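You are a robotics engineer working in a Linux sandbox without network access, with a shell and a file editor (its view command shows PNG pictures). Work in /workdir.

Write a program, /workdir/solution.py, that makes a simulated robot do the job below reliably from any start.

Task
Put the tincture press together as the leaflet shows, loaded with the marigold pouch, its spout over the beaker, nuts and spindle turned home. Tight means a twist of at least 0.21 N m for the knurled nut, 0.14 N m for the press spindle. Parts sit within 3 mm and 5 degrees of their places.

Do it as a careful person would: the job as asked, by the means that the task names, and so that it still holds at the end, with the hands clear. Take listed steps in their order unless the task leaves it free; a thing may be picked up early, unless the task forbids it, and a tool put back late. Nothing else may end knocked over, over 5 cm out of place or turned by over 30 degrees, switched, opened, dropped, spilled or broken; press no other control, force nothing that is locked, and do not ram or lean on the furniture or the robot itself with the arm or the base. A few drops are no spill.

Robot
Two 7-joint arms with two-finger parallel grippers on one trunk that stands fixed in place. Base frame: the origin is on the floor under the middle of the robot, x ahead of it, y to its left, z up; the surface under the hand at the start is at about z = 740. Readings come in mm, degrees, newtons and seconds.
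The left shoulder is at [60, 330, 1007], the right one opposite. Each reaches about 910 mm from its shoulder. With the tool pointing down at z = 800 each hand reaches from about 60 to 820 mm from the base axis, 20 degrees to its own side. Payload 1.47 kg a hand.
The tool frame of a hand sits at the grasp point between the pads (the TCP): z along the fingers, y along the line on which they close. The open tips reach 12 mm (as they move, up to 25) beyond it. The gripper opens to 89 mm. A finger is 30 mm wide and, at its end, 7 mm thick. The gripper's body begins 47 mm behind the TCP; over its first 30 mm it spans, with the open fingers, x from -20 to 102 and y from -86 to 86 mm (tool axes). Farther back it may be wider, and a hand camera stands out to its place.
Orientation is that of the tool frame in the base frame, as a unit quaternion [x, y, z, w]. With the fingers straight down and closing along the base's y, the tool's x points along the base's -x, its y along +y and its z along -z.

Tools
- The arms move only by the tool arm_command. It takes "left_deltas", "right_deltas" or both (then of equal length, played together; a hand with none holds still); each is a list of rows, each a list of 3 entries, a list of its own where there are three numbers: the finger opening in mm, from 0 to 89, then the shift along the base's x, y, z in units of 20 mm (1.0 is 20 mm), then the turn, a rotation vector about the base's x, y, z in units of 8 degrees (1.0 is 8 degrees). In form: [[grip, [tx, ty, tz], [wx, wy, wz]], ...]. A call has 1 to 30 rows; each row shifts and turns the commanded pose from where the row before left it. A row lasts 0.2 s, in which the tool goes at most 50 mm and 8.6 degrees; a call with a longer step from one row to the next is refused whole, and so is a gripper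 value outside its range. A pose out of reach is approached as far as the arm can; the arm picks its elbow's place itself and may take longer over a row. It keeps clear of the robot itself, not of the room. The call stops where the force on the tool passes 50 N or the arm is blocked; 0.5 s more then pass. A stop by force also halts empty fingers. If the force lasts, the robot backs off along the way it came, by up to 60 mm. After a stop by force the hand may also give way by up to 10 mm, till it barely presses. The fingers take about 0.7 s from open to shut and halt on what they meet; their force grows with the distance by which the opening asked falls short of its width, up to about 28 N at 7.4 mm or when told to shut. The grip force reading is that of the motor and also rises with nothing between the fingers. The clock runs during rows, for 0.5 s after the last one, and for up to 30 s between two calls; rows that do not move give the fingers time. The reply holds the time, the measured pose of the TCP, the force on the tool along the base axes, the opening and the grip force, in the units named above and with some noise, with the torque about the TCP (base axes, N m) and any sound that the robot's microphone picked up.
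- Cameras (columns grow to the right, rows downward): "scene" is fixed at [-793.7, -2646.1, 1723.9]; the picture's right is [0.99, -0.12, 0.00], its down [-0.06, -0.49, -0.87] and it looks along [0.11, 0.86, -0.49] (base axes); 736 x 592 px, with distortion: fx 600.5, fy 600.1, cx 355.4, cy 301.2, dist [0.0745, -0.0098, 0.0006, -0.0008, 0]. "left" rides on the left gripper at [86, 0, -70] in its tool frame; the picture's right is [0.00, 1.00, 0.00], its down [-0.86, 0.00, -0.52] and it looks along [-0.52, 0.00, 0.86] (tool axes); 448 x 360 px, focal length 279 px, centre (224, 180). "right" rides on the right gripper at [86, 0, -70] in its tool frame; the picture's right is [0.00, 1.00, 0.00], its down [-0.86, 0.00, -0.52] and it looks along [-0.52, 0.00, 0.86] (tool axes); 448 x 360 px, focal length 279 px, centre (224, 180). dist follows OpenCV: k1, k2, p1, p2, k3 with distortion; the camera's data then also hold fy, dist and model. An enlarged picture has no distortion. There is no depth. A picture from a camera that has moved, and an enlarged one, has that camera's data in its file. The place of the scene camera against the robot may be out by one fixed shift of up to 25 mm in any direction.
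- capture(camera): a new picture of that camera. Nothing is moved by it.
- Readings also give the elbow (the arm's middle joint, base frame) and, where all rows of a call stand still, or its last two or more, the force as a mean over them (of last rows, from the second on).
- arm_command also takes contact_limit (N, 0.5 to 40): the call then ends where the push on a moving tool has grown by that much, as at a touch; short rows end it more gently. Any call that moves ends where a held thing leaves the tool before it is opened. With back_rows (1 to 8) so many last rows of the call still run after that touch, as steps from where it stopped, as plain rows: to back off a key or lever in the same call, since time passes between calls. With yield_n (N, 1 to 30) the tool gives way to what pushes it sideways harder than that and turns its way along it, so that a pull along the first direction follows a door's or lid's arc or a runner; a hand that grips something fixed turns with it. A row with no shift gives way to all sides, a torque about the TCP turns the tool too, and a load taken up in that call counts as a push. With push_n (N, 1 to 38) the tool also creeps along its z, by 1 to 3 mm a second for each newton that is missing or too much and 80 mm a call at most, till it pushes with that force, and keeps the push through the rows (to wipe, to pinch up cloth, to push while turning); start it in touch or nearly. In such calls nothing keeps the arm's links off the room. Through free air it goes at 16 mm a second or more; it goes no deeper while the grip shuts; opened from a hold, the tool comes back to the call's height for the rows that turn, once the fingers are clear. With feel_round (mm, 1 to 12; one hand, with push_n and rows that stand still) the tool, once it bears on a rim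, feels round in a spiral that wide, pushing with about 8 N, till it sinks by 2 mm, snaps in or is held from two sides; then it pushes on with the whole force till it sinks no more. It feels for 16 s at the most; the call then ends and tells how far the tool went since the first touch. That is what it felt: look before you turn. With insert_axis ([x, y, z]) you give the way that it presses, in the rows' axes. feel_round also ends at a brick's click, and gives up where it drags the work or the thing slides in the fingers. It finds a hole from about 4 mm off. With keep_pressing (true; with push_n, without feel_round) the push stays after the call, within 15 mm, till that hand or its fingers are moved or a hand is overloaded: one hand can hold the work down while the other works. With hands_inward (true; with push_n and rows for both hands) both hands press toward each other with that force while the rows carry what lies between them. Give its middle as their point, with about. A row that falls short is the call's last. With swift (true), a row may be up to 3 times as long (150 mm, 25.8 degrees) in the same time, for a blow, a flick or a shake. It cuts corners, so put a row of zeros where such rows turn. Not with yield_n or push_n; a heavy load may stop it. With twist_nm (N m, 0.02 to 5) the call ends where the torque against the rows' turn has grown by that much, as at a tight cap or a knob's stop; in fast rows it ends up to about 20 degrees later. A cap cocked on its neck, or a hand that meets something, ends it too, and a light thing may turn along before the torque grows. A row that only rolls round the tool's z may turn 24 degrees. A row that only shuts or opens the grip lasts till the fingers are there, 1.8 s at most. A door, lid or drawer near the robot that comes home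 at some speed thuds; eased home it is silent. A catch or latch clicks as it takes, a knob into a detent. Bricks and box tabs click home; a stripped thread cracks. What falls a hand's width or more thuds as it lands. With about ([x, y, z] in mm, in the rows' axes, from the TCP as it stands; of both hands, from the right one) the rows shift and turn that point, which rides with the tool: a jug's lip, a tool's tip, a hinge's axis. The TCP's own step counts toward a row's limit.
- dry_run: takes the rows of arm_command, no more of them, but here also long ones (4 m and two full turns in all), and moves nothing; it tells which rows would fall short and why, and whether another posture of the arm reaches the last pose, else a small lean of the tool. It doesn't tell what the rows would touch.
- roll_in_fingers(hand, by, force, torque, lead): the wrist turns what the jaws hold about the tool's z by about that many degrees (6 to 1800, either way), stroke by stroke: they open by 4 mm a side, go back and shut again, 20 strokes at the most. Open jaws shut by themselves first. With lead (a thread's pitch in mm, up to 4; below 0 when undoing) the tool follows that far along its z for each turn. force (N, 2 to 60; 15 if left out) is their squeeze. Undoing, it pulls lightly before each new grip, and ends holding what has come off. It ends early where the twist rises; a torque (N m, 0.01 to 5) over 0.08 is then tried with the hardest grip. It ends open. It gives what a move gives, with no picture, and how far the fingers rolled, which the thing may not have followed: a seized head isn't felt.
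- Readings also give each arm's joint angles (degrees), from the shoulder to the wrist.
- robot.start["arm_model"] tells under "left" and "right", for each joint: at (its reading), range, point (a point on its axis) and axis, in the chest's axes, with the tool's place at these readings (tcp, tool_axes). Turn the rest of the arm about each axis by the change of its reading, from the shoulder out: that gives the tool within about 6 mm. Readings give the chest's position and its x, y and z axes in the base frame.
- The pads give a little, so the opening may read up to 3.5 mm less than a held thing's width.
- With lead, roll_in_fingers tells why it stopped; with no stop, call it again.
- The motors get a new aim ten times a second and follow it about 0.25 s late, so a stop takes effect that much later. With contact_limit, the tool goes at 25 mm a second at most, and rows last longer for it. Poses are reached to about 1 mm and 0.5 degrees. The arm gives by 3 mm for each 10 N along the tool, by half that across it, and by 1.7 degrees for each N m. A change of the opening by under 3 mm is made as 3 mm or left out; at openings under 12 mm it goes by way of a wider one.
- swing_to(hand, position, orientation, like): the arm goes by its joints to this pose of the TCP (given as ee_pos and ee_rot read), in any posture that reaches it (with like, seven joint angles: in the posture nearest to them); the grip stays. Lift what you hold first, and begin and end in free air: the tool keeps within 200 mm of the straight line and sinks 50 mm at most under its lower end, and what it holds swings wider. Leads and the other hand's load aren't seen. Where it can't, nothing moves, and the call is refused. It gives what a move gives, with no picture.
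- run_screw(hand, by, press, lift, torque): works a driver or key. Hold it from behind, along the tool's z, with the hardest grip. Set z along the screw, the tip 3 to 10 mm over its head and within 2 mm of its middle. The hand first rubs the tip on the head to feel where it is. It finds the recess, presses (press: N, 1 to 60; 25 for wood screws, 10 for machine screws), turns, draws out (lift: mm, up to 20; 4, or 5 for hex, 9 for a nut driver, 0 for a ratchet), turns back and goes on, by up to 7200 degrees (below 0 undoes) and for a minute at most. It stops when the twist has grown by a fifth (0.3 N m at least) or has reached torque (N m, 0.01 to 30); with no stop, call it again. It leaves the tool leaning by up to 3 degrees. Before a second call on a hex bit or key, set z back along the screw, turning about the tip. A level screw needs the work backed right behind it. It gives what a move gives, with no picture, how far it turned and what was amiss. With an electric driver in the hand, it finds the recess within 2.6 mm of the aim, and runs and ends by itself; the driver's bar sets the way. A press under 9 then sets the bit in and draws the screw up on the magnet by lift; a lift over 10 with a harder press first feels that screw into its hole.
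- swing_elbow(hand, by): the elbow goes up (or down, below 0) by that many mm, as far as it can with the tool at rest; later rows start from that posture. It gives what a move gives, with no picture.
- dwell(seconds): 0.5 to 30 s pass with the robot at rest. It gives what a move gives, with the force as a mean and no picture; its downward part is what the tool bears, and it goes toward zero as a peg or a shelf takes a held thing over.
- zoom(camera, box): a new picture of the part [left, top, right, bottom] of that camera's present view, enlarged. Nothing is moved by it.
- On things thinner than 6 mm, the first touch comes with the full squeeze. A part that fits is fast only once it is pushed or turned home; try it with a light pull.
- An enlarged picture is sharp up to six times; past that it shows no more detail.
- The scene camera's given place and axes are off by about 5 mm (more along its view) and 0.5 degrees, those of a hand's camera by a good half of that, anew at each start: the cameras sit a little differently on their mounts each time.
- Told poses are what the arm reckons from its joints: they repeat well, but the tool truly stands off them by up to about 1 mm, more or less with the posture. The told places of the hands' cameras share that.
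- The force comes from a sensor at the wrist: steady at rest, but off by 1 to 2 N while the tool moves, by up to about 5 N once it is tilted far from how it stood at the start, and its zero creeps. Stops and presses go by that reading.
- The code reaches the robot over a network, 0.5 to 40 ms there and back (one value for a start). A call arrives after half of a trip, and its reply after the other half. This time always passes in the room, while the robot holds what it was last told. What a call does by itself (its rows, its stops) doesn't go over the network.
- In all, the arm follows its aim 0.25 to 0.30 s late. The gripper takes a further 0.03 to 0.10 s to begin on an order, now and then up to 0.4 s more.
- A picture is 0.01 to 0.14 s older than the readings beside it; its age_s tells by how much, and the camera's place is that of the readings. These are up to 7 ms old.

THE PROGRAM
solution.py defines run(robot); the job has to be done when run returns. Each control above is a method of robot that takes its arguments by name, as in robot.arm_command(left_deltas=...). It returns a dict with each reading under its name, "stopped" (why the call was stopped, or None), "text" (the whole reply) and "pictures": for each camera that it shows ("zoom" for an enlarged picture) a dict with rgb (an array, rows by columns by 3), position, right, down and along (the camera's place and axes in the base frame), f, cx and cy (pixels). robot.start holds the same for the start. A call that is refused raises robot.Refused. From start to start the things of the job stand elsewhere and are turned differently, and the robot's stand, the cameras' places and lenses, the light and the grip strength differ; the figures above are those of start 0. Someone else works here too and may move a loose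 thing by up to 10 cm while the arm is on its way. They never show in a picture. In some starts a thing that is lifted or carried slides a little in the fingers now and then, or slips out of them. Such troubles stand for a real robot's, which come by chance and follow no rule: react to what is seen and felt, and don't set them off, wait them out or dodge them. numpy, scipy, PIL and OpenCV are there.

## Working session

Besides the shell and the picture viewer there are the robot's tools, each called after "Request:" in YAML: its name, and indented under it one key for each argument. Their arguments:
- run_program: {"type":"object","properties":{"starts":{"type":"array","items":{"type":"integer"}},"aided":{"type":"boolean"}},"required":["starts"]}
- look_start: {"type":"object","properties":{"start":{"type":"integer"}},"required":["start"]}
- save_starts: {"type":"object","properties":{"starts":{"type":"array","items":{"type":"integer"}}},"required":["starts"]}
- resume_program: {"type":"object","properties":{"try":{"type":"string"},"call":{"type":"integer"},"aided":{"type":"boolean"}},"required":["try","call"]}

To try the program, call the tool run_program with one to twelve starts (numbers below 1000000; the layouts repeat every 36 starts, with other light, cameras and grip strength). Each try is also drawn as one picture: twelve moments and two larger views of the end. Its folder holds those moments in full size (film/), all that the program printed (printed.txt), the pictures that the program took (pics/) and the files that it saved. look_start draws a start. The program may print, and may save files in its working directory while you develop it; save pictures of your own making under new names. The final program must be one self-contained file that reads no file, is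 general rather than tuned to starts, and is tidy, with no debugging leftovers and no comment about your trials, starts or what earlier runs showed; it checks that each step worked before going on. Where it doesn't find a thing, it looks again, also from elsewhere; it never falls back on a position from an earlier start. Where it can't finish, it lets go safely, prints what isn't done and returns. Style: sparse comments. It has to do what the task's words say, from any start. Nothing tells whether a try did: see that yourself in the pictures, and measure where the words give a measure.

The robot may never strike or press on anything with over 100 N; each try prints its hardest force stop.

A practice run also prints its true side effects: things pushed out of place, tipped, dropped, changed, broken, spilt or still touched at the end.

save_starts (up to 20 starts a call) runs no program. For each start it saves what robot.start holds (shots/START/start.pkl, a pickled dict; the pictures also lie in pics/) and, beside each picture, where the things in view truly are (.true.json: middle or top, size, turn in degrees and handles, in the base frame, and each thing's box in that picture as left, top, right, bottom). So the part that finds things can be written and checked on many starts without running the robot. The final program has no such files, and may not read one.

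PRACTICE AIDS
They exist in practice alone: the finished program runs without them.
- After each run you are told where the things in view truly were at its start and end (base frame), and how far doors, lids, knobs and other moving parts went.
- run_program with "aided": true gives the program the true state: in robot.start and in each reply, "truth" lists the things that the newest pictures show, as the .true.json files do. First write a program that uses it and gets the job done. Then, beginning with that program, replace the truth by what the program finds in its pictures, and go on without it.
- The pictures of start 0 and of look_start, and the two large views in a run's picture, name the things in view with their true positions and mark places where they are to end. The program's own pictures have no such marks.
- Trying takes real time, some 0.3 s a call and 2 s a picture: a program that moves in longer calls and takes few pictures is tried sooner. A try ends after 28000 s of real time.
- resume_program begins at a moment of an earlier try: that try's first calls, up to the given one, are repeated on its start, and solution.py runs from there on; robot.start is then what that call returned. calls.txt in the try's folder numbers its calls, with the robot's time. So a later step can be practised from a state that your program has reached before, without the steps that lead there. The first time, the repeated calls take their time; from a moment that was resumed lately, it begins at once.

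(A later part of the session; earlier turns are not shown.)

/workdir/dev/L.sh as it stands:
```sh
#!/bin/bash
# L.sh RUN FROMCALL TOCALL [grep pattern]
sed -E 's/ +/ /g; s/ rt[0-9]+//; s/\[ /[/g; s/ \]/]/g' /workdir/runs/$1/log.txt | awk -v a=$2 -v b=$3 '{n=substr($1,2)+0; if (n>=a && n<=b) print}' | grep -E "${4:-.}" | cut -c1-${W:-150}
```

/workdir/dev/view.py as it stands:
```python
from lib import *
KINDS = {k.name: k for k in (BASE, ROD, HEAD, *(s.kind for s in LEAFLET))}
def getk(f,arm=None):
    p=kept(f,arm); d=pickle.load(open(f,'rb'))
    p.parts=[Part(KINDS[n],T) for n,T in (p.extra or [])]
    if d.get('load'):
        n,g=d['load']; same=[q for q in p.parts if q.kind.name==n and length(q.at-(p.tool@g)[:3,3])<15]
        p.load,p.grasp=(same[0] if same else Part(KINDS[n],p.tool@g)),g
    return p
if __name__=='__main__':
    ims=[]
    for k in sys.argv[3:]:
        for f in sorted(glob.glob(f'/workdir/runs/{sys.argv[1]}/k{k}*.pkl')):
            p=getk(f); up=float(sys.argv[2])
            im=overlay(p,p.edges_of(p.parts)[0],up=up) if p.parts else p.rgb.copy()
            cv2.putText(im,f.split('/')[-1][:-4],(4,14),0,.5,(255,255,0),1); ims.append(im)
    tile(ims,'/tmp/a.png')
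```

View /tmp/a.png

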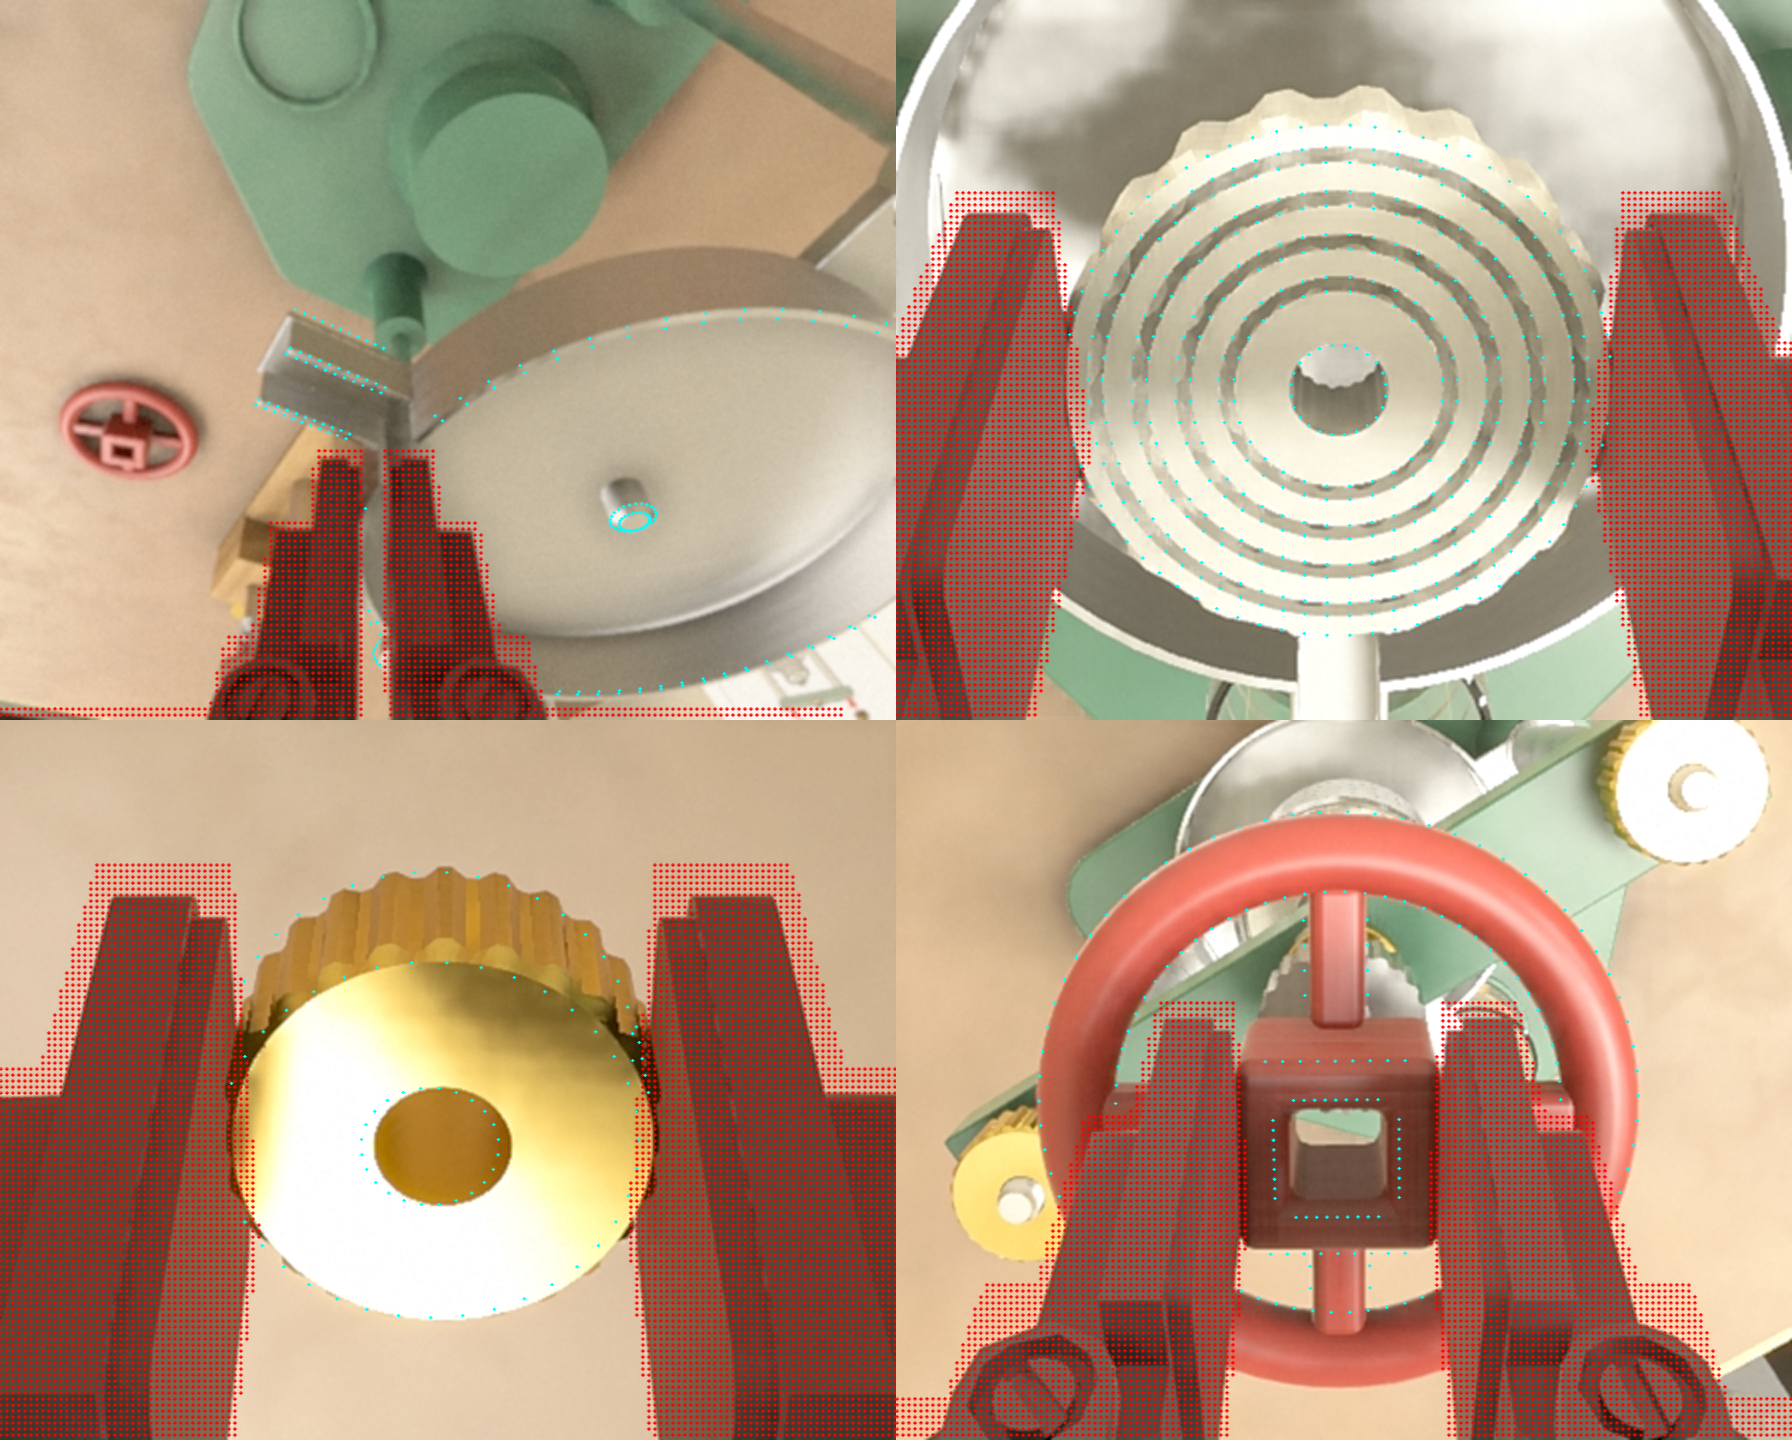

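```bash
cd /workdir/dev && cat t13.py t14.py; time python t13.py "039_start110" pan | tail -70
```

```text
from view import *
import re,time
def cases(runs):
    for d in sorted(sum((glob.glob(f'/workdir/runs/{r}') for r in runs),[])):
        fresh=True
        for line in open(d+'/log.txt'):
            m=re.match(r'\[(\d+) .*?\] (\w+)',line)
            if not m: continue
            if m[2]=='grip': fresh=True
            if m[2]!='load': continue
            f=glob.glob(f'{d}/k*_{m[1]}_load.pkl')
            t=re.search(r'ERR \[(.*?)\] yaw (\S+) tilt (\S+)/(\S+) true \[(.*?)\]',line)
            if f and t: yield f[0],fresh,np.array(t[5].split(),float),float(t[2]),float(t[3]),np.array(t[1].split(),float)
            fresh=False
def keep(*a):pass
def off(p): return ""
import builtins
if __name__=='__main__':
    names=sys.argv[2].split(',')
    for f,fresh,true,yawerr,tilt,olderr in cases(sys.argv[1].split(',')):
        p=getk(f); part=p.parts[0]; arm=p.arm
        if not any(n in part.kind.name for n in names): continue
        tyaw=yaw_of(part.place)-yawerr
        if fresh:
            g=p.grasp.copy()
            if part.kind is PAN and f[14:17]<'038': g[1,3]-=2.2*np.sign(g[1,3])
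            first=g
        arm.tool=p.tool; arm.grasp=p.grasp=g; arm.load=p.load=part; arm.gap=p.gap0
        t0=time.time(); sc=locate_load(arm,[p]); g=arm.grasp
        pads=pose(apply(arm.tool,(0,0,finger_reach(arm.gap)-8)))@spin(yaw_of(arm.tool))
        e=(part.at-true)@pads[:3,:3]
        print(f[14:-9],part.kind.name[:12],'*' if fresh else ' ',f'{sc:.2f}',vec(inverse(pads)@part.place@inverse(arm.tool@first)@pads).round(1),'err',e.round(1),f'yaw {wrap(yaw_of(part.place)-tyaw,part.kind.period or 1)*bool(part.kind.period):.1f} tilt {tilt:.0f}/{lean_of(part.place):.1f}','old',(olderr@pads[:3,:3]).round(1),f'{time.time()-t0:.1f}s')
from t13 import *
import lib
for f,fresh,true,yawerr,tilt,olderr in cases(['036*','037*']):
    p=getk(f); part=p.parts[0]; arm=p.arm
    if part.kind is PAN: continue
    if fresh: g=p.grasp.copy()
    arm.tool=p.tool; arm.grasp=p.grasp=g; arm.load=p.load=part; arm.gap=p.gap0
    got=[]; lib.log=lambda *a: got.extend(a)
    sc=locate_load(arm,[p]); g=arm.grasp
    if max(got[3:5])>got[2]+.03: print(f[14:-9],part.kind.name[:12],np.round(got[2:5],2),got[5].round(1),'zerr',round(part.at[2]-true[2],1),'tilt',tilt)
039_start110/k043_255 juice pan   0.63 [ 0.7 -0.2 -0.1  0.5  1.7 -1.9] err [-0.1 -1.2  2.4] yaw -0.2 tilt 0/0.2 old [-0.2 -1.2  2.4] 0.1s
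039_start110/k044_258 juice pan   0.62 [ 0.6 -0.3 -0.2  0.5  1.8 -1.9] err [-0.6 -1.5  2.2] yaw -0.2 tilt 0/0.3 old [-0.7 -1.5  2.1] 0.1s
039_start110/k045_261 juice pan   0.60 [ 0.8 -0.2 -0.2  0.6  2.  -1.9] err [-0.4 -1.4  2.6] yaw -0.2 tilt 1/0.5 old [-0.4 -1.4  2.6] 0.1s
039_start110/k046_266 juice pan   0.63 [ 0.6 -0.3 -0.2  0.6  2.  -2. ] err [-0.6 -0.8  1.9] yaw -0.2 tilt 0/0.2 old [-0.6 -0.8  1.9] 0.1s
039_start110/k047_268 juice pan   0.62 [ 0.6 -0.4 -0.2  0.5  2.1 -1.9] err [-0.3 -1.4  1.6] yaw -0.2 tilt 0/0.2 old [-0.3 -1.5  1.6] 0.1s
039_start110/k048_273 juice pan   0.62 [ 0.5 -0.4 -0.2  0.4  2.1 -2.1] err [-1.  -1.7  1.9] yaw -0.5 tilt 1/0.4 old [-1.  -1.7  1.9] 0.1s
039_start110/k049_277 juice pan   0.61 [ 0.5 -0.3 -0.2  0.3  2.1 -2.1] err [-0.8 -1.7  1.8] yaw -0.3 tilt 1/0.5 old [-0.8 -1.7  1.8] 0.1s
039_start110/k050_279 juice pan   0.60 [ 0.5 -0.4 -0.2  0.2  2.2 -2. ] err [-0.8 -1.8  1.2] yaw -0.3 tilt 1/0.5 old [-0.8 -1.9  1.2] 0.1s
039_start110/k051_284 juice pan   0.62 [ 0.5 -0.4 -0.3  0.2  2.3 -2. ] err [-0.6 -1.6  2. ] yaw -0.1 tilt 0/0.2 old [-0.6 -1.5  2. ] 0.1s
039_start110/k052_288 juice pan   0.61 [ 0.5 -0.3 -0.3  0.2  2.3 -2. ] err [-1.  -1.5  1.8] yaw -0.1 tilt 0/0.3 old [-0.9 -1.5  1.7] 0.1s
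039_start110/k053_291 juice pan   0.62 [ 0.5 -0.3 -0.3  0.3  2.4 -1.9] err [-0.7 -1.7  1.8] yaw -0.3 tilt 0/0.3 old [-0.7 -1.7  1.8] 0.1s
039_start110/k054_294 juice pan   0.60 [ 0.9 -0.3 -0.4  0.3  2.7 -1.8] err [-0.3 -0.8  4.3] yaw -0.1 tilt 1/0.6 old [-0.3 -0.8  4.3] 0.1s
039_start110/k055_299 juice pan   0.62 [ 0.6 -0.3 -0.3  0.2  2.8 -2.1] err [-0.4 -1.7  2.2] yaw -0.2 tilt 1/0.3 old [-0.5 -1.7  2.2] 0.1s
039_start110/k056_303 juice pan   0.61 [ 0.6 -0.3 -0.3  0.3  2.9 -2. ] err [-0.5 -1.3  2.1] yaw -0.2 tilt 0/0.2 old [-0.4 -1.3  2.1] 0.1s
039_start110/k057_307 juice pan   0.62 [ 0.6 -0.3 -0.4  0.4  3.  -2. ] err [-0.7 -1.8  2.3] yaw -0.3 tilt 1/0.4 old [-0.7 -1.8  2.2] 0.1s
039_start110/k058_310 juice pan   0.61 [ 0.8 -0.1 -0.4  0.4  3.  -1.9] err [-0.2 -0.8  3.4] yaw -0.2 tilt 1/0.5 old [-0.2 -0.7  3.4] 0.1s
039_start110/k059_315 juice pan   0.61 [ 0.7 -0.2 -0.4  0.5  3.1 -1.9] err [ 0.1 -1.   2. ] yaw -0.2 tilt 1/0.2 old [ 0.1 -1.   2. ] 0.1s
039_start110/k060_318 juice pan   0.61 [ 0.6 -0.3 -0.4  0.6  3.1 -1.9] err [-0.6 -1.1  1.6] yaw -0.2 tilt 0/0.3 old [-0.6 -1.   1.6] 0.1s
039_start110/k061_321 juice pan   0.61 [ 0.5 -0.3 -0.5  0.7  3.1 -1.8] err [-0.3 -1.3  1.6] yaw -0.1 tilt 1/0.2 old [-0.3 -1.4  1.6] 0.1s
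039_start110/k062_326 juice pan   0.62 [ 0.5 -0.3 -0.5  0.7  3.2 -1.9] err [-1.2 -1.4  1.7] yaw -0.2 tilt 0/0.1 old [-1.3 -1.5  1.7] 0.1s
039_start110/k063_329 juice pan   0.63 [-0.1 -0.  -6.4  0.8  4.6 -0.9] err [-0.8 -1.6  4.7] yaw -0.3 tilt 2/1.4 old [ 0.1 -1.2  5.3] 0.1s
039_start110/k064_333 juice pan   0.63 [-0.  -0.1 -6.5  0.8  5.  -1. ] err [-0.8 -1.2  7.3] yaw -0.4 tilt 3/1.9 old [ 0.1 -0.9  8.1] 0.1s
039_start110/k065_337 juice pan   0.60 [ 0.1 -0.  -6.5  0.7  5.4 -1. ] err [-0.8 -1.4  8.9] yaw -0.1 tilt 4/2.6 old [ 0.2 -1.   9.6] 0.1s
039_start110/k066_341 juice pan   0.64 [-0.5 -0.1 -7.1  0.8  7.6 -1. ] err [-1.3 -1.6 10.7] yaw -0.1 tilt 5/4.7 old [-1.3 -1.7 10.9] 0.1s
039_start110/k067_343 juice pan   0.62 [-1.7  0.4 -9.8  0.8  8.3 -0.7] err [-2.2 -0.7 10.1] yaw 0.3 tilt 6/5.2 old [-2.2 -0.7 10.5] 0.1s
039_start110/k068_348 juice pan   0.64 [-0.7  0.3 -9.9  0.8  8.1 -0.7] err [-0.7 -1.6  3.3] yaw 0.5 tilt 3/0.6 old [-0.8 -1.7  3.7] 0.1s
039_start110/k096_560 juice pan * 0.62 [ 0.2  0.3  0.2  0.1 -0.2  1. ] err [-0.6 -0.5  0.3] yaw 0.0 tilt 0/0.2 old [-0.6 -0.5  0.3] 0.1s
039_start110/k098_564 juice pan   0.62 [ 0.2  0.2  0.2  0.1 -0.1  1.1] err [-0.7 -1.6  1.2] yaw 0.2 tilt 1/0.3 old [-0.6 -1.6  1.1] 0.1s
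039_start110/k099_571 juice pan   0.64 [ 0.4  0.4  0.4  0.1 -0.2  1.2] err [-0.2 -1.3  1.1] yaw 0.2 tilt 1/0.2 old [-0.1 -1.3  1.2] 0.1s
039_start110/k100_574 juice pan   0.64 [ 0.4  0.3  0.4  0.2 -0.2  1.1] err [-0.1 -0.8  0.7] yaw 0.2 tilt 1/0.2 old [ 0.  -0.8  0.8] 0.1s
039_start110/k101_577 juice pan   0.59 [ 1.4  1.2  0.4  0.3 -0.4  1.4] err [ 0.9 -0.7  3.9] yaw 0.5 tilt 2/0.1 old [-2.  -2.1  2. ] 0.1s
039_start110/k102_582 juice pan   0.61 [ 1.4  1.1  0.4  0.4 -0.5  1.5] err [ 1.7 -0.6  3.6] yaw 0.5 tilt 1/1.1 old [-1.1 -2.1  1.7] 0.1s
039_start110/k103_584 juice pan   0.59 [ 1.4  1.1  0.4  0.5 -0.5  1.5] err [ 1.4 -0.4  3.1] yaw 0.5 tilt 2/1.3 old [-1.5 -1.9  1.1] 0.1s
039_start110/k104_589 juice pan   0.61 [ 1.7  1.1  0.6  0.5 -0.3  1.2] err [ 1.  -0.4  3. ] yaw 0.2 tilt 1/0.9 old [-1.8 -2.   1.1] 0.1s
039_start110/k105_591 juice pan   0.60 [ 1.6  1.1  0.6  0.5 -0.2  1.3] err [ 1.6 -0.4  3.4] yaw 0.3 tilt 1/1.1 old [-0.9 -1.7  1.7] 0.1s
039_start110/k106_597 juice pan   0.62 [ 1.6  1.   0.8  0.5 -0.1  1. ] err [1.  0.4 1.9] yaw 0.1 tilt 0/1.2 old [-1.5 -0.9  0.2] 0.1s
039_start110/k107_601 juice pan   0.61 [1.9 1.  0.8 0.5 0.  1.1] err [ 1.5 -0.2  2.7] yaw 0.2 tilt 1/0.8 old [-0.9 -1.2  1.2] 0.1s
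039_start110/k108_605 juice pan   0.62 [1.8 1.1 0.8 0.5 0.1 1.2] err [ 1.  -0.3  3.3] yaw 0.3 tilt 1/1.0 old [-1.2 -1.3  1.8] 0.1s
039_start110/k109_608 juice pan   0.60 [-0.   0.3  0.9  0.7 -0.4  1.2] err [-0.2 -0.8  2.9] yaw -0.9 tilt 2/1.4 old [-2.6 -2.2  1.2] 0.1s
039_start110/k110_612 juice pan   0.61 [ 0.6  0.7  0.9  0.8 -1.   1.6] err [ 0.9 -0.8  3.7] yaw -0.2 tilt 2/2.2 old [-1.2 -1.6  2.3] 0.1s
039_start110/k111_619 juice pan   0.62 [ 1.   0.9  0.9  0.8 -1.2  1.8] err [ 0.8 -0.   3.3] yaw -0.1 tilt 2/2.3 old [-1.4 -1.1  1.8] 0.1s
039_start110/k112_622 juice pan   0.63 [ 1.1  1.   1.   0.9 -1.2  1.9] err [ 1.4 -0.1  2.7] yaw 0.1 tilt 2/2.3 old [-1.  -1.2  1.2] 0.1s
039_start110/k113_626 juice pan   0.65 [-1.8 -0.2 -1.9  0.9  0.   2.6] err [-1.3 -1.9  1.1] yaw 0.7 tilt 2/1.3 old [-0.2 -1.2  2.4] 0.1s
039_start110/k114_631 juice pan   0.65 [-2.2 -0.5 -1.7  0.8  0.1  2.4] err [-1.9 -1.9 -0.6] yaw 0.6 tilt 1/0.2 old [-1.  -1.6  0.2] 0.1s
039_start110/k115_633 juice pan   0.63 [-1.9 -0.3 -1.4  0.7  0.1  2.3] err [-1.4 -1.9 -0.6] yaw 0.6 tilt 1/0.4 old [-0.9 -1.8  0. ] 0.1s
039_start110/k116_638 juice pan   0.63 [-1.3 -0.  -1.3  0.6  0.2  2.2] err [-1.1 -1.3  0.6] yaw 0.9 tilt 1/0.5 old [-0.6 -1.1  1.2] 0.1s
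039_start110/k117_642 juice pan   0.64 [-0.8  0.3 -1.1  0.5  0.3  2.5] err [-0.7 -0.8  1.7] yaw 0.3 tilt 1/0.6 old [-0.2 -0.4  2.1] 0.1s
039_start110/k118_644 juice pan   0.63 [-0.8  0.3 -1.1  0.5  0.4  2.5] err [-0.7 -1.4  2.3] yaw 1.3 tilt 1/0.5 old [-0.3 -1.1  2.7] 0.1s
039_start110/k119_649 juice pan   0.64 [-1.4 -0.3 -0.9  0.5  0.5  2.3] err [-1.4 -1.9  0.2] yaw 0.6 tilt 1/0.9 old [-0.9 -1.5  0.6] 0.1s
039_start110/k120_651 juice pan   0.62 [-1.4 -0.3 -0.8  0.6  0.6  2.3] err [-1.6 -1.9  0. ] yaw 0.5 tilt 1/0.9 old [-0.9 -1.3  0.5] 0.1s
039_start110/k121_656 juice pan   0.62 [-1.5 -0.6 -0.7  0.4  0.9  1.8] err [-2.5 -2.2  0.8] yaw 0.3 tilt 1/1.4 old [-1.7 -1.7  1.3] 0.1s
039_start110/k122_660 juice pan   0.64 [-0.9  0.  -0.5  0.5  0.8  1.8] err [-1.5 -1.8  1.7] yaw 0.3 tilt 1/1.6 old [-0.9 -1.5  2.2] 0.1s
039_start110/k123_662 juice pan   0.61 [-0.8 -0.  -0.5  0.6  0.8  1.9] err [-0.9 -1.8  1.3] yaw 0.5 tilt 1/1.3 old [ 0.  -1.3  1.9] 0.1s
039_start110/k124_667 juice pan   0.61 [-1.  -0.3 -0.3  0.5  1.1  1.3] err [-1.7 -1.9  1.2] yaw -0.2 tilt 1/1.0 old [-0.8 -1.5  1.8] 0.1s
039_start110/k125_671 juice pan   0.62 [-0.6 -0.  -0.1  0.4  1.   1.5] err [-0.8 -1.5  0.8] yaw 0.2 tilt 1/1.0 old [-0.1 -1.2  1.3] 0.1s
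039_start110/k126_674 juice pan   0.63 [-0.   0.4 -0.   0.5  0.6  1.8] err [-0.1 -0.8  1.5] yaw 0.5 tilt 1/0.6 old [ 0.5 -0.5  2. ] 0.1s
039_start110/k127_679 juice pan   0.62 [-0.5 -0.1  0.1  0.4  0.8  1.4] err [-0.7 -1.2  0.5] yaw 0.1 tilt 1/0.9 old [ 0.2 -0.7  1.1] 0.1s
039_start110/k128_681 juice pan   0.62 [-0.2  0.2  0.2  0.4  0.7  1.6] err [-0.9 -1.4  1.4] yaw 0.2 tilt 1/0.8 old [ 0.1 -0.9  2.1] 0.1s
039_start110/k129_686 juice pan   0.63 [0.1 0.4 0.3 0.4 0.5 1.6] err [-0.6 -1.2  1.3] yaw 0.2 tilt 1/0.6 old [ 0.1 -1.   1.9] 0.1s
039_start110/k130_689 juice pan   0.63 [-0.   0.3  0.3  0.5  0.5  1.7] err [-0.4 -1.8  1. ] yaw 0.3 tilt 1/0.5 old [ 0.6 -1.2  1.9] 0.1s
039_start110/k131_692 juice pan   0.63 [0.3 0.6 0.3 0.6 0.3 1.9] err [ 0.5 -0.8  1.2] yaw -0.4 tilt 1/0.3 old [ 1.6 -0.2  2. ] 0.1s
039_start110/k132_697 juice pan   0.62 [0.5 0.6 0.4 0.8 0.2 2. ] err [ 0.7 -0.4  2.7] yaw -0.3 tilt 2/0.7 old [2.  0.3 3.5] 0.1s
039_start110/k133_701 juice pan   0.59 [0.8 1.  0.5 0.8 0.2 2. ] err [ 1.2 -0.1  4.1] yaw -0.3 tilt 2/0.7 old [2.3 0.2 4.7] 0.1s
039_start110/k134_703 juice pan   0.59 [1.1 1.  0.4 1.  0.  1.9] err [ 1.7 -0.4  5. ] yaw 0.7 tilt 2/0.7 old [3.  0.2 5.9] 0.1s
039_start110/k135_708 juice pan   0.58 [-0.1 -0.1  0.6  0.7  0.4  1. ] err [-1.7 -1.7  2.3] yaw -1.2 tilt 2/1.0 old [-0.4 -1.1  3.1] 0.1s
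039_start110/k136_710 juice pan   0.61 [0.2 0.3 0.6 0.7 0.5 1.4] err [-0.4 -1.4  2.5] yaw 0.2 tilt 1/1.2 old [ 0.8 -0.8  3.3] 0.1s
039_start110/k137_715 juice pan   0.63 [0.2 0.3 0.6 0.6 0.5 1.4] err [-0.6 -1.4  2.2] yaw -0.6 tilt 1/0.9 old [ 0.6 -0.8  2.9] 0.1s
039_start110/k138_718 juice pan   0.63 [0.1 0.2 0.5 0.5 0.5 1.4] err [-0.6 -1.5  2.1] yaw -0.6 tilt 1/0.9 old [ 0.8 -0.8  2.9] 0.1s
039_start110/k139_721 juice pan   0.60 [1.2 0.8 0.5 0.5 1.  1.4] err [ 0.4 -1.   5.8] yaw -0.6 tilt 3/1.3 old [ 1.7 -0.4  6.7] 0.1s
039_start110/k140_725 juice pan   0.65 [-0.5  0.2 -3.4  0.6  5.   1.4] err [-1.2 -1.1 11.3] yaw -0.4 tilt 6/5.2 old [-0.3 -0.7 12. ] 0.1s
real	0m11.401s
user	0m11.273s
sys	0m0.389s
```

```bash
cd /workdir/dev && cat e5.py; for s in 115 118 119 126 76 77; do echo == $s; W=170 ./L.sh 037_start$s 0 5000 "TROUBLE|LOST|Lost|SURVEY|grip " | awk '{print}' | head -24; done
```

```text
import traceback
def run(robot):
    job = Job(Spy(robot))
    for kind in (BEAKER, DRAIN, BASKET, PLATE, NUT, WHEEL): kind.squeeze = kind.width - 2.7
    try:
        job.get_ready()
        order = [NUT, DRAIN, BEAKER, PLATE, BASKET, WHEEL]
        for k in range(24):
            kind = order[k % 6]
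            parts = [p for p in job.loose if p.kind is kind]
            if not parts: continue
            part = min(parts, key=lambda p: p.at[0])
            st = Station(job.arms, kind, grips_of(kind)[0], part.place, job.prisms(but=part))
            carry = best_carry(st, st); arm = carry.arm; was = part.at.copy()
            if np.isinf(carry.cost): continue
            try:
                if not job.take(part, carry): continue
                place = arm.source
                arm.move([raised(arm.aim, 100)])
                job.set_down(arm, place)
            except Trouble as e:
                log('EVENT', k, repr(e), 'tool', arm.tool[:3, 3], tool_angles(arm.tool), 'was', was, 'hold z', (carry.source @ carry.hold)[2, 3], arm.gap, truth_of(kind))
                arm.load = None; arm.opening = 80; arm.move([raised(arm.aim, 90)]); arm.capture()
                log('AFTER', truth_of(kind))
                job.survey(job.overviews()) if all(t < 9 for _, t in truth_of(kind)) else (part in job.loose and job.loose.remove(part))
    except Exception:
        log('FAIL', traceback.format_exc())
== 115
[103 65s] SURVEY missing [] odd {}
[111 83s] grip 28.0 18.8 [-0.26 0.21 0.36] grasp [0.06 0. -0.42] y -0.15
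[131 110s] grip 51.9 18.2 [0.01 0.03 0.24] grasp [0.69 0. -0.27] y -0.19
[151 136s] grip 40.7 18.6 [-0.08 0.24 0.07] grasp [0.09 0. -0.03] y -0.89
[171 162s] grip 23.2 16.3 [-0.49 0.04 0.44] grasp [0.32 0. -0.42] y -0.18
[189 184s] grip 58.4 17.2 [-0.52 0.11 0.56] grasp [-0.06 0. -0.25] y 0.1
[209 210s] grip 23.9 16.8 [-0.17 0.1 -0.01] grasp [-0.73 0. 0.33] y 0.09
[229 237s] grip 28.0 16.5 [-0.64 -0.34 0.56] grasp [-0.17 0. -0.47] y -0.59
[249 264s] grip 51.9 18.9 [-0.25 -0.02 -0.02] grasp [0.71 0. -0.31] y 0.19
[269 291s] grip 40.7 18.4 [-0.02 -0.02 0.05] grasp [0.27 0. -0.2] y -0.81
[289 318s] grip 22.8 16.6 [-0.44 -0.16 0.25] grasp [0.64 0. -0.3] y -0.19
[292 322s] EVENT 9 Lost('the pressing plate slipped from the fingers') tool [809.3 210.2 924.] [-0.42 19.92 0.42] was [814.06 210.78 740.3] hold z 778.82 20.4 [([869.0, 1
[352 345s] SURVEY missing [] odd {}
[363 368s] grip 58.4 16.6 [-0.7 -0.13 -0.17] grasp [0.14 0. -0.29] y -0.76
[383 394s] grip 23.9 16.4 [0.43 -0.12 0.] grasp [-0.28 0. 0.02] y 0.34
[403 420s] grip 28.0 18.3 [-0.59 0.35 -0.19] grasp [0.59 0. -0.17] y -0.48
[423 447s] grip 51.9 18.4 [0.24 -0.34 -0.35] grasp [0.14 0. -0.57] y -0.04
[443 473s] grip 42.0 18.8 [0.16 0. -0.25] grasp [0.09 0. -0.22] y -0.96
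[463 499s] grip 58.4 17.3 [-0.22 0.26 -0.32] grasp [0.29 0. -0.32] y -0.5
[483 525s] grip 23.9 18.5 [0.46 0.13 -0.17] grasp [-0.11 0. 0.16] y -1.01
[503 553s] grip 28.0 19.0 [-0.38 0.37 -0.29] grasp [0.63 0. -0.18] y -0.41
[523 580s] grip 51.9 19.0 [0.1 0.32 -0.16] grasp [0.04 0. 0.01] y -0.36
[543 607s] grip 42.0 18.4 [0.02 0.16 -0.08] grasp [-0.58 0. -0.02] y 0.14
[563 635s] grip 58.4 16.7 [-0.05 0.14 -0.37] grasp [0.48 0. 0.89] y 0.13
== 118
[102 63s] SURVEY missing [] odd {}
[112 84s] grip 27.5 18.2 [-0.3 -0.05 0.09] grasp [-0.39 0. -1.27] y 0.11
[132 109s] grip 52.1 18.4 [0.16 0.22 -0.26] grasp [0.71 0. -1.32] y -0.34
[152 134s] grip 41.6 19.0 [-0.54 0.24 -0.19] grasp [0.36 0. -1.26] y -0.49
[172 160s] grip 23.9 16.5 [-0.36 -0.31 0.09] grasp [0.58 0. -0.63] y -0.42
[192 186s] grip 58.0 16.2 [0.12 -0.01 -0.3] grasp [0.19 0. -1.23] y -0.42
[212 211s] grip 23.9 16.4 [-0.57 -0.2 -0.22] grasp [-0.03 0. 0.02] y -0.81
[232 236s] grip 27.5 16.8 [-0.3 0.19 -0.28] grasp [-0.27 0. -0.12] y -1.33
[252 260s] grip 52.1 16.7 [0.09 0.2 0.33] grasp [0.27 0. 0.75] y -0.26
[272 286s] grip 41.6 18.4 [-0.63 0.12 -0.35] grasp [0.25 0. -0.9] y -0.34
[292 311s] grip 23.9 18.6 [-0.41 0. -0.54] grasp [0.01 0. -0.36] y -0.4
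[312 337s] grip 57.5 16.8 [-0.05 0.26 0.] grasp [-0.18 0. 0.03] y 0.35
[332 362s] grip 23.9 16.7 [-0.69 0.13 -0.75] grasp [0.58 0. -0.24] y -0.13
[352 386s] grip 27.5 16.9 [-0.62 0.47 -0.38] grasp [0.5 0. -0.63] y 0.04
[372 410s] grip 52.1 16.5 [-0.09 0.28 0.15] grasp [0.1 0. -0.04] y -0.14
[392 436s] grip 41.6 18.9 [-0.44 0.22 0.12] grasp [0.36 0. 0.37] y -0.07
[412 462s] grip 23.9 16.1 [-0.58 0.49 -0.04] grasp [0.37 0. 0.04] y -0.06
[432 488s] grip 57.5 16.2 [-0.09 0.1 -0.01] grasp [0.26 0. -0.1] y 0.07
[452 513s] grip 23.9 16.1 [-0.55 0.44 0.32] grasp [-0.48 0. 0.96] y 0.07
[472 538s] grip 27.5 16.8 [-0.71 0.3 0.11] grasp [-0.37 0. 0.3] y 0.06
[492 562s] grip 52.1 19.2 [-0.09 0.49 0.39] grasp [0.1 0. 0.44] y -0.39
[512 587s] grip 41.6 17.9 [-0.85 0.16 -0.02] grasp [-0.11 0. -0.17] y -0.93
[533 618s] grip 23.9 16.4 [-0.5 -0.28 0.15] grasp [-0.32 0. 1.] y -0.35
[553 644s] grip 57.5 16.0 [-0.14 0.36 -0.03] grasp [0.54 0. -0.09] y -0.47
== 119
[103 67s] SURVEY missing [] odd {}
[111 85s] grip 27.5 6.4 [-0.02 -0.39 0.2] grasp [0.12 0. 0.46] y 0.83
[131 116s] grip 52.0 5.8 [0.22 0.22 -0.1] grasp [0.5 0. -0.18] y 0.17
[151 142s] grip 41.9 6.1 [0.32 0.25 0.55] grasp [-0.6 0. -0.36] y -0.16
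[169 169s] grip 24.0 6.1 [0.15 0.25 -0.11] grasp [-0.29 0. 0.26] y -0.33
[189 196s] grip 57.3 6.3 [0.01 -0.26 0.25] grasp [-0.92 0. 0.4] y -0.09
[190 198s] EVENT 4 Lost('the press basket slipped from the fingers') tool [776.8 344.7 841.3] [-0.24 15.29 0.03] was [781.48 344.37 740.] hold z 806.44 54.7 [([786.0, 345
[250 220s] SURVEY missing [] odd {}
[259 237s] EVENT 5 Lost('the handwheel is not where it was') tool [494.2 -349.1 778.4] [36.5 -10.16 -0.03] was [490.62 -353.24 740.] hold z 778.61 39.7 [([513.0, -418.0, 
[321 262s] SURVEY missing [] odd {}
[332 288s] grip 27.2 5.6 [-0.01 0.04 0.11] grasp [-0.18 0. 0.26] y 0.3
[352 314s] grip 52.0 4.1 [0.07 0.24 -0.12] grasp [0.4 0. 0.25] y -0.01
[372 344s] grip 41.9 6.6 [0.07 0.03 -0.22] grasp [-0.11 0. 0.62] y 0.5
[390 367s] grip 24.0 21.6 [0.16 0.14 -0.35] grasp [-0.69 0. 0.41] y -0.29
[410 394s] grip 57.9 6.1 [0.03 -0.34 0.55] grasp [-0.89 0. 1.71] y -0.3
[430 418s] grip 24.0 4.6 [0.3 0.22 -0.21] grasp [-0.07 0. 0.71] y -0.34
[450 448s] grip 27.2 4.5 [-0.19 -0.33 0.49] grasp [0.03 0. 0.17] y 0.43
[470 475s] grip 52.0 6.0 [0.06 0.29 -0.68] grasp [0.12 0. -0.16] y 0.09
[490 501s] grip 41.9 20.2 [0.33 0.43 -0.5] grasp [0.05 0. 0.24] y -0.48
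[510 532s] grip 24.0 6.3 [0.52 0.33 -0.36] grasp [-0.09 0. -0.28] y -0.21
[530 563s] grip 57.9 6.0 [0.33 -0.41 0.78] grasp [-0.04 0. 0.42] y 0.0
[550 589s] grip 24.0 21.1 [0.64 0.54 -0.42] grasp [-0.66 0. 0.95] y -0.28
[570 619s] grip 27.2 5.1 [-0.1 -0.34 0.73] grasp [0.24 0. -0.22] y -0.19
[590 650s] grip 52.0 4.9 [0.28 0.29 -0.45] grasp [-0.49 0. 0.65] y 0.01
== 126
[102 62s] SURVEY missing [] odd {}
[112 89s] grip 28.1 4.6 [0.28 0.06 0.16] grasp [-0.09 0. -0.23] y -0.38
[130 118s] grip 50.8 1.3 [-0.13 0.36 0.17] grasp [0.13 0. 0.16] y 0.19
[148 139s] grip 41.9 18.6 [-0.06 0.22 0.32] grasp [0.02 0. 0.25] y -0.43
[168 169s] grip 23.6 4.7 [-0.61 0. 0.62] grasp [-0.81 0. 0.53] y 0.07
[188 196s] grip 58.3 19.7 [-0.36 0.35 0.36] grasp [-0.27 0. 0.25] y -0.18
[189 199s] EVENT 4 Lost('the press basket slipped from the fingers') tool [751.7 170.1 851.2] [-10.07 15.35 -0.03] was [756.83 168.5 740.] hold z 806.44 53.3 [([757.0, 16
[249 222s] SURVEY missing [] odd {}
[259 245s] grip 23.9 5.7 [-0.28 -0.37 -0.18] grasp [-0.36 0. 0.26] y -0.18
[279 275s] grip 28.1 4.3 [-0.41 0.23 -0.01] grasp [-0.02 0. 0.56] y 0.47
[299 302s] grip 50.4 1.0 [-0.45 0.51 0.24] grasp [-0.32 0. -0.23] y -0.19
[317 323s] grip 41.9 18.9 [-0.42 0.15 0.32] grasp [-0.02 0. 0.29] y 0.02
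[337 353s] grip 23.6 4.4 [-0.68 -0.21 -0.16] grasp [-0.9 0. 1.26] y 0.26
[357 380s] grip 58.3 19.4 [-0.63 0.64 0.58] grasp [-0.44 0. -0.] y -0.4
[377 405s] grip 23.9 5.5 [-0.82 -0.62 -0.25] grasp [0.21 0. 0.11] y 0.23
[397 435s] grip 28.1 5.9 [-0.33 0.42 0.46] grasp [0.29 0. -0.18] y -0.43
[415 459s] grip 50.4 0.7 [-0.74 0.55 0.39] grasp [0.24 0. -0.7] y -0.22
[433 481s] grip 41.9 19.3 [-0.43 0.15 0.46] grasp [-0.03 0. -0.41] y -0.61
[453 511s] grip 23.9 4.9 [-0.82 0.09 -0.39] grasp [0.16 0. -0.32] y 0.28
[473 538s] grip 58.3 19.4 [-0.41 0.97 0.84] grasp [-0.14 0. 0.8] y -0.82
[476 542s] EVENT 16 Lost('the press basket slipped from the fingers') tool [751.9 169. 952.3] [-9.7 15. -0.11] was [757.37 169.53 740.07] hold z 806.51 53.3 [([758.0, 169
[536 564s] SURVEY missing [] odd {}
[547 583s] grip 23.9 5.2 [-0.92 0.2 0.29] grasp [0.26 0. 0.81] y -0.09
[567 614s] grip 27.5 4.1 [-1.11 0.33 0.83] grasp [0.19 0. 0.49] y -0.02
== 76
[103 68s] SURVEY missing [] odd {}
[113 90s] grip 27.7 18.9 [0.58 -0.81 0.5] grasp [0.24 0. 0.5] y -0.3
[133 116s] grip 51.5 18.1 [-0.5 -0.06 0.19] grasp [-0.23 0. -0.26] y -0.01
[153 143s] grip 42.1 18.4 [0.46 -0.42 0.4] grasp [0.03 0. 0.51] y -0.07
[173 172s] grip 23.8 16.1 [-0.09 0.14 0.2] grasp [0.05 0. -0.33] y 0.2
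[193 199s] grip 57.7 16.5 [0.14 0.31 0.37] grasp [-0.18 0. 0.64] y 0.29
[213 226s] grip 24.2 16.6 [0.08 0.24 0.6] grasp [-0.32 0. 0.79] y 0.08
[233 252s] grip 27.7 16.7 [0.14 -0.01 0.21] grasp [0.17 0. -0.02] y 0.08
[253 278s] grip 51.5 18.2 [-0.03 0.18 0.12] grasp [0.1 0. -0.27] y 0.5
[273 306s] grip 42.1 18.2 [-0.24 -0.02 0.27] grasp [-0.35 0. 0.43] y 0.79
[292 333s] EVENT 9 Lost('the pressing plate is not where it was') tool [330.3 -79. 776.6] [-59.7 -9.93 0.25] was [326.79 -74.48 740.3] hold z 777.42 39.8 [([424.0, -99.0,
[352 357s] SURVEY missing ['crossbar'] odd {}
[413 392s] SURVEY missing [] odd {}
[421 404s] grip 57.3 16.4 [-0.28 0.16 0.27] grasp [0.22 0. -1.02] y 0.12
[441 431s] grip 24.2 16.4 [-0.31 -0.18 0.19] grasp [-0.07 0. 0.92] y -0.46
[461 458s] grip 27.7 16.5 [-0.34 -0.02 0.17] grasp [0.42 0. -1.41] y 0.43
[462 459s] EVENT 12 Lost('the knurled nut slipped from the fingers') tool [304.8 97.5 789.7] [89.93 -9.9 0.16] was [305.77 91.6 740.] hold z 770.47 24.2 [([305.0, 91.0, 7
[525 487s] SURVEY missing [] odd {}
[535 506s] grip 51.5 18.6 [-0.47 0.04 0.21] grasp [0.41 0. 0.24] y 0.09
[555 533s] grip 42.1 18.7 [-0.15 -0.09 0.03] grasp [-0.22 0. 0.37] y -0.3
[575 562s] grip 22.6 18.6 [-0.58 0.15 1.78] grasp [-0.46 0. 0.8] y -0.06
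[595 589s] grip 57.3 16.4 [-0.44 -0.07 0.02] grasp [0.16 0. -1.35] y -0.37
[615 615s] grip 24.2 16.2 [-0.36 -0.07 -0.21] grasp [-0.29 0. -0.09] y -0.48
[635 642s] grip 27.3 16.5 [-0.3 -0.42 -0.56] grasp [0.93 0. -0.58] y -0.58
== 77
[102 63s] SURVEY missing [] odd {}
[112 86s] grip 28.1 18.4 [0.07 -0.16 0.19] grasp [0.6 0. 0.03] y -0.31
[130 109s] grip 51.6 16.6 [-0.02 -0.09 0.16] grasp [0.16 0. -0.53] y -0.65
[148 133s] grip 40.4 16.5 [-0.02 -0.11 0.12] grasp [0.05 0. -0.45] y -0.04
[168 161s] grip 23.6 16.8 [-0.3 -0.21 0.45] grasp [-1.23 0. 1.13] y 0.08
[188 187s] grip 57.6 16.7 [0.13 0. 0.18] grasp [0.31 0. 0.01] y 0.3
[208 212s] grip 24.0 16.5 [-0.32 -0.28 0.43] grasp [-0.65 0. 0.76] y -0.25
[228 236s] grip 28.1 18.3 [-0.17 -0.1 0.21] grasp [0.53 0. -0.7] y -0.22
[229 238s] EVENT 6 Lost('the knurled nut slipped from the fingers') tool [443.8 -91.1 800.1] [-50.16 0.1 0.05] was [443.7 -90.61 740.73] hold z 768.97 24.4 [([682.0, -100
[289 262s] SURVEY missing [] odd {}
[299 282s] grip 51.6 18.4 [-0.21 -0.25 0.08] grasp [0.72 0. -0.97] y -0.44
[317 306s] grip 40.4 17.3 [-0.19 -0.27 0.08] grasp [0.16 0. -0.2] y 0.12
[337 333s] grip 23.6 16.4 [-0.27 -0.22 0.13] grasp [-0.44 0. 0.55] y -0.12
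[357 359s] grip 57.6 17.1 [-0.14 -0.39 0.08] grasp [-0.25 0. 0.14] y 0.1
[377 383s] grip 24.0 16.6 [-0.41 -0.48 0.] grasp [-0.89 0. 1.37] y -0.68
[397 409s] grip 27.6 16.8 [-0.46 -0.4 0.21] grasp [-0.39 0. -0.47] y -0.21
[417 435s] grip 51.6 18.5 [-0.25 -0.39 0.19] grasp [0.15 0. -0.14] y 0.01
[435 460s] grip 40.4 16.9 [-0.38 -0.42 0.17] grasp [-0.7 0. 0.02] y -0.28
[455 488s] grip 23.6 17.1 [-0.24 -0.36 0.26] grasp [-0.87 0. 0.42] y -0.21
[475 514s] grip 57.6 16.1 [-0.39 -0.78 0.03] grasp [0.2 0. 0.17] y 0.19
[495 538s] grip 24.0 16.3 [-0.3 -0.32 0.06] grasp [-0.72 0. 0.43] y -0.0
[515 564s] grip 27.1 16.8 [-0.59 -0.64 -0.1] grasp [-0.17 0. -0.15] y -0.24
[533 586s] grip 51.6 18.3 [-0.58 -0.79 0.06] grasp [0.53 0. 0.23] y 0.23
[551 610s] grip 40.4 16.0 [-0.69 -0.77 0.15] grasp [-0.12 0. -0.39] y -0.19
```

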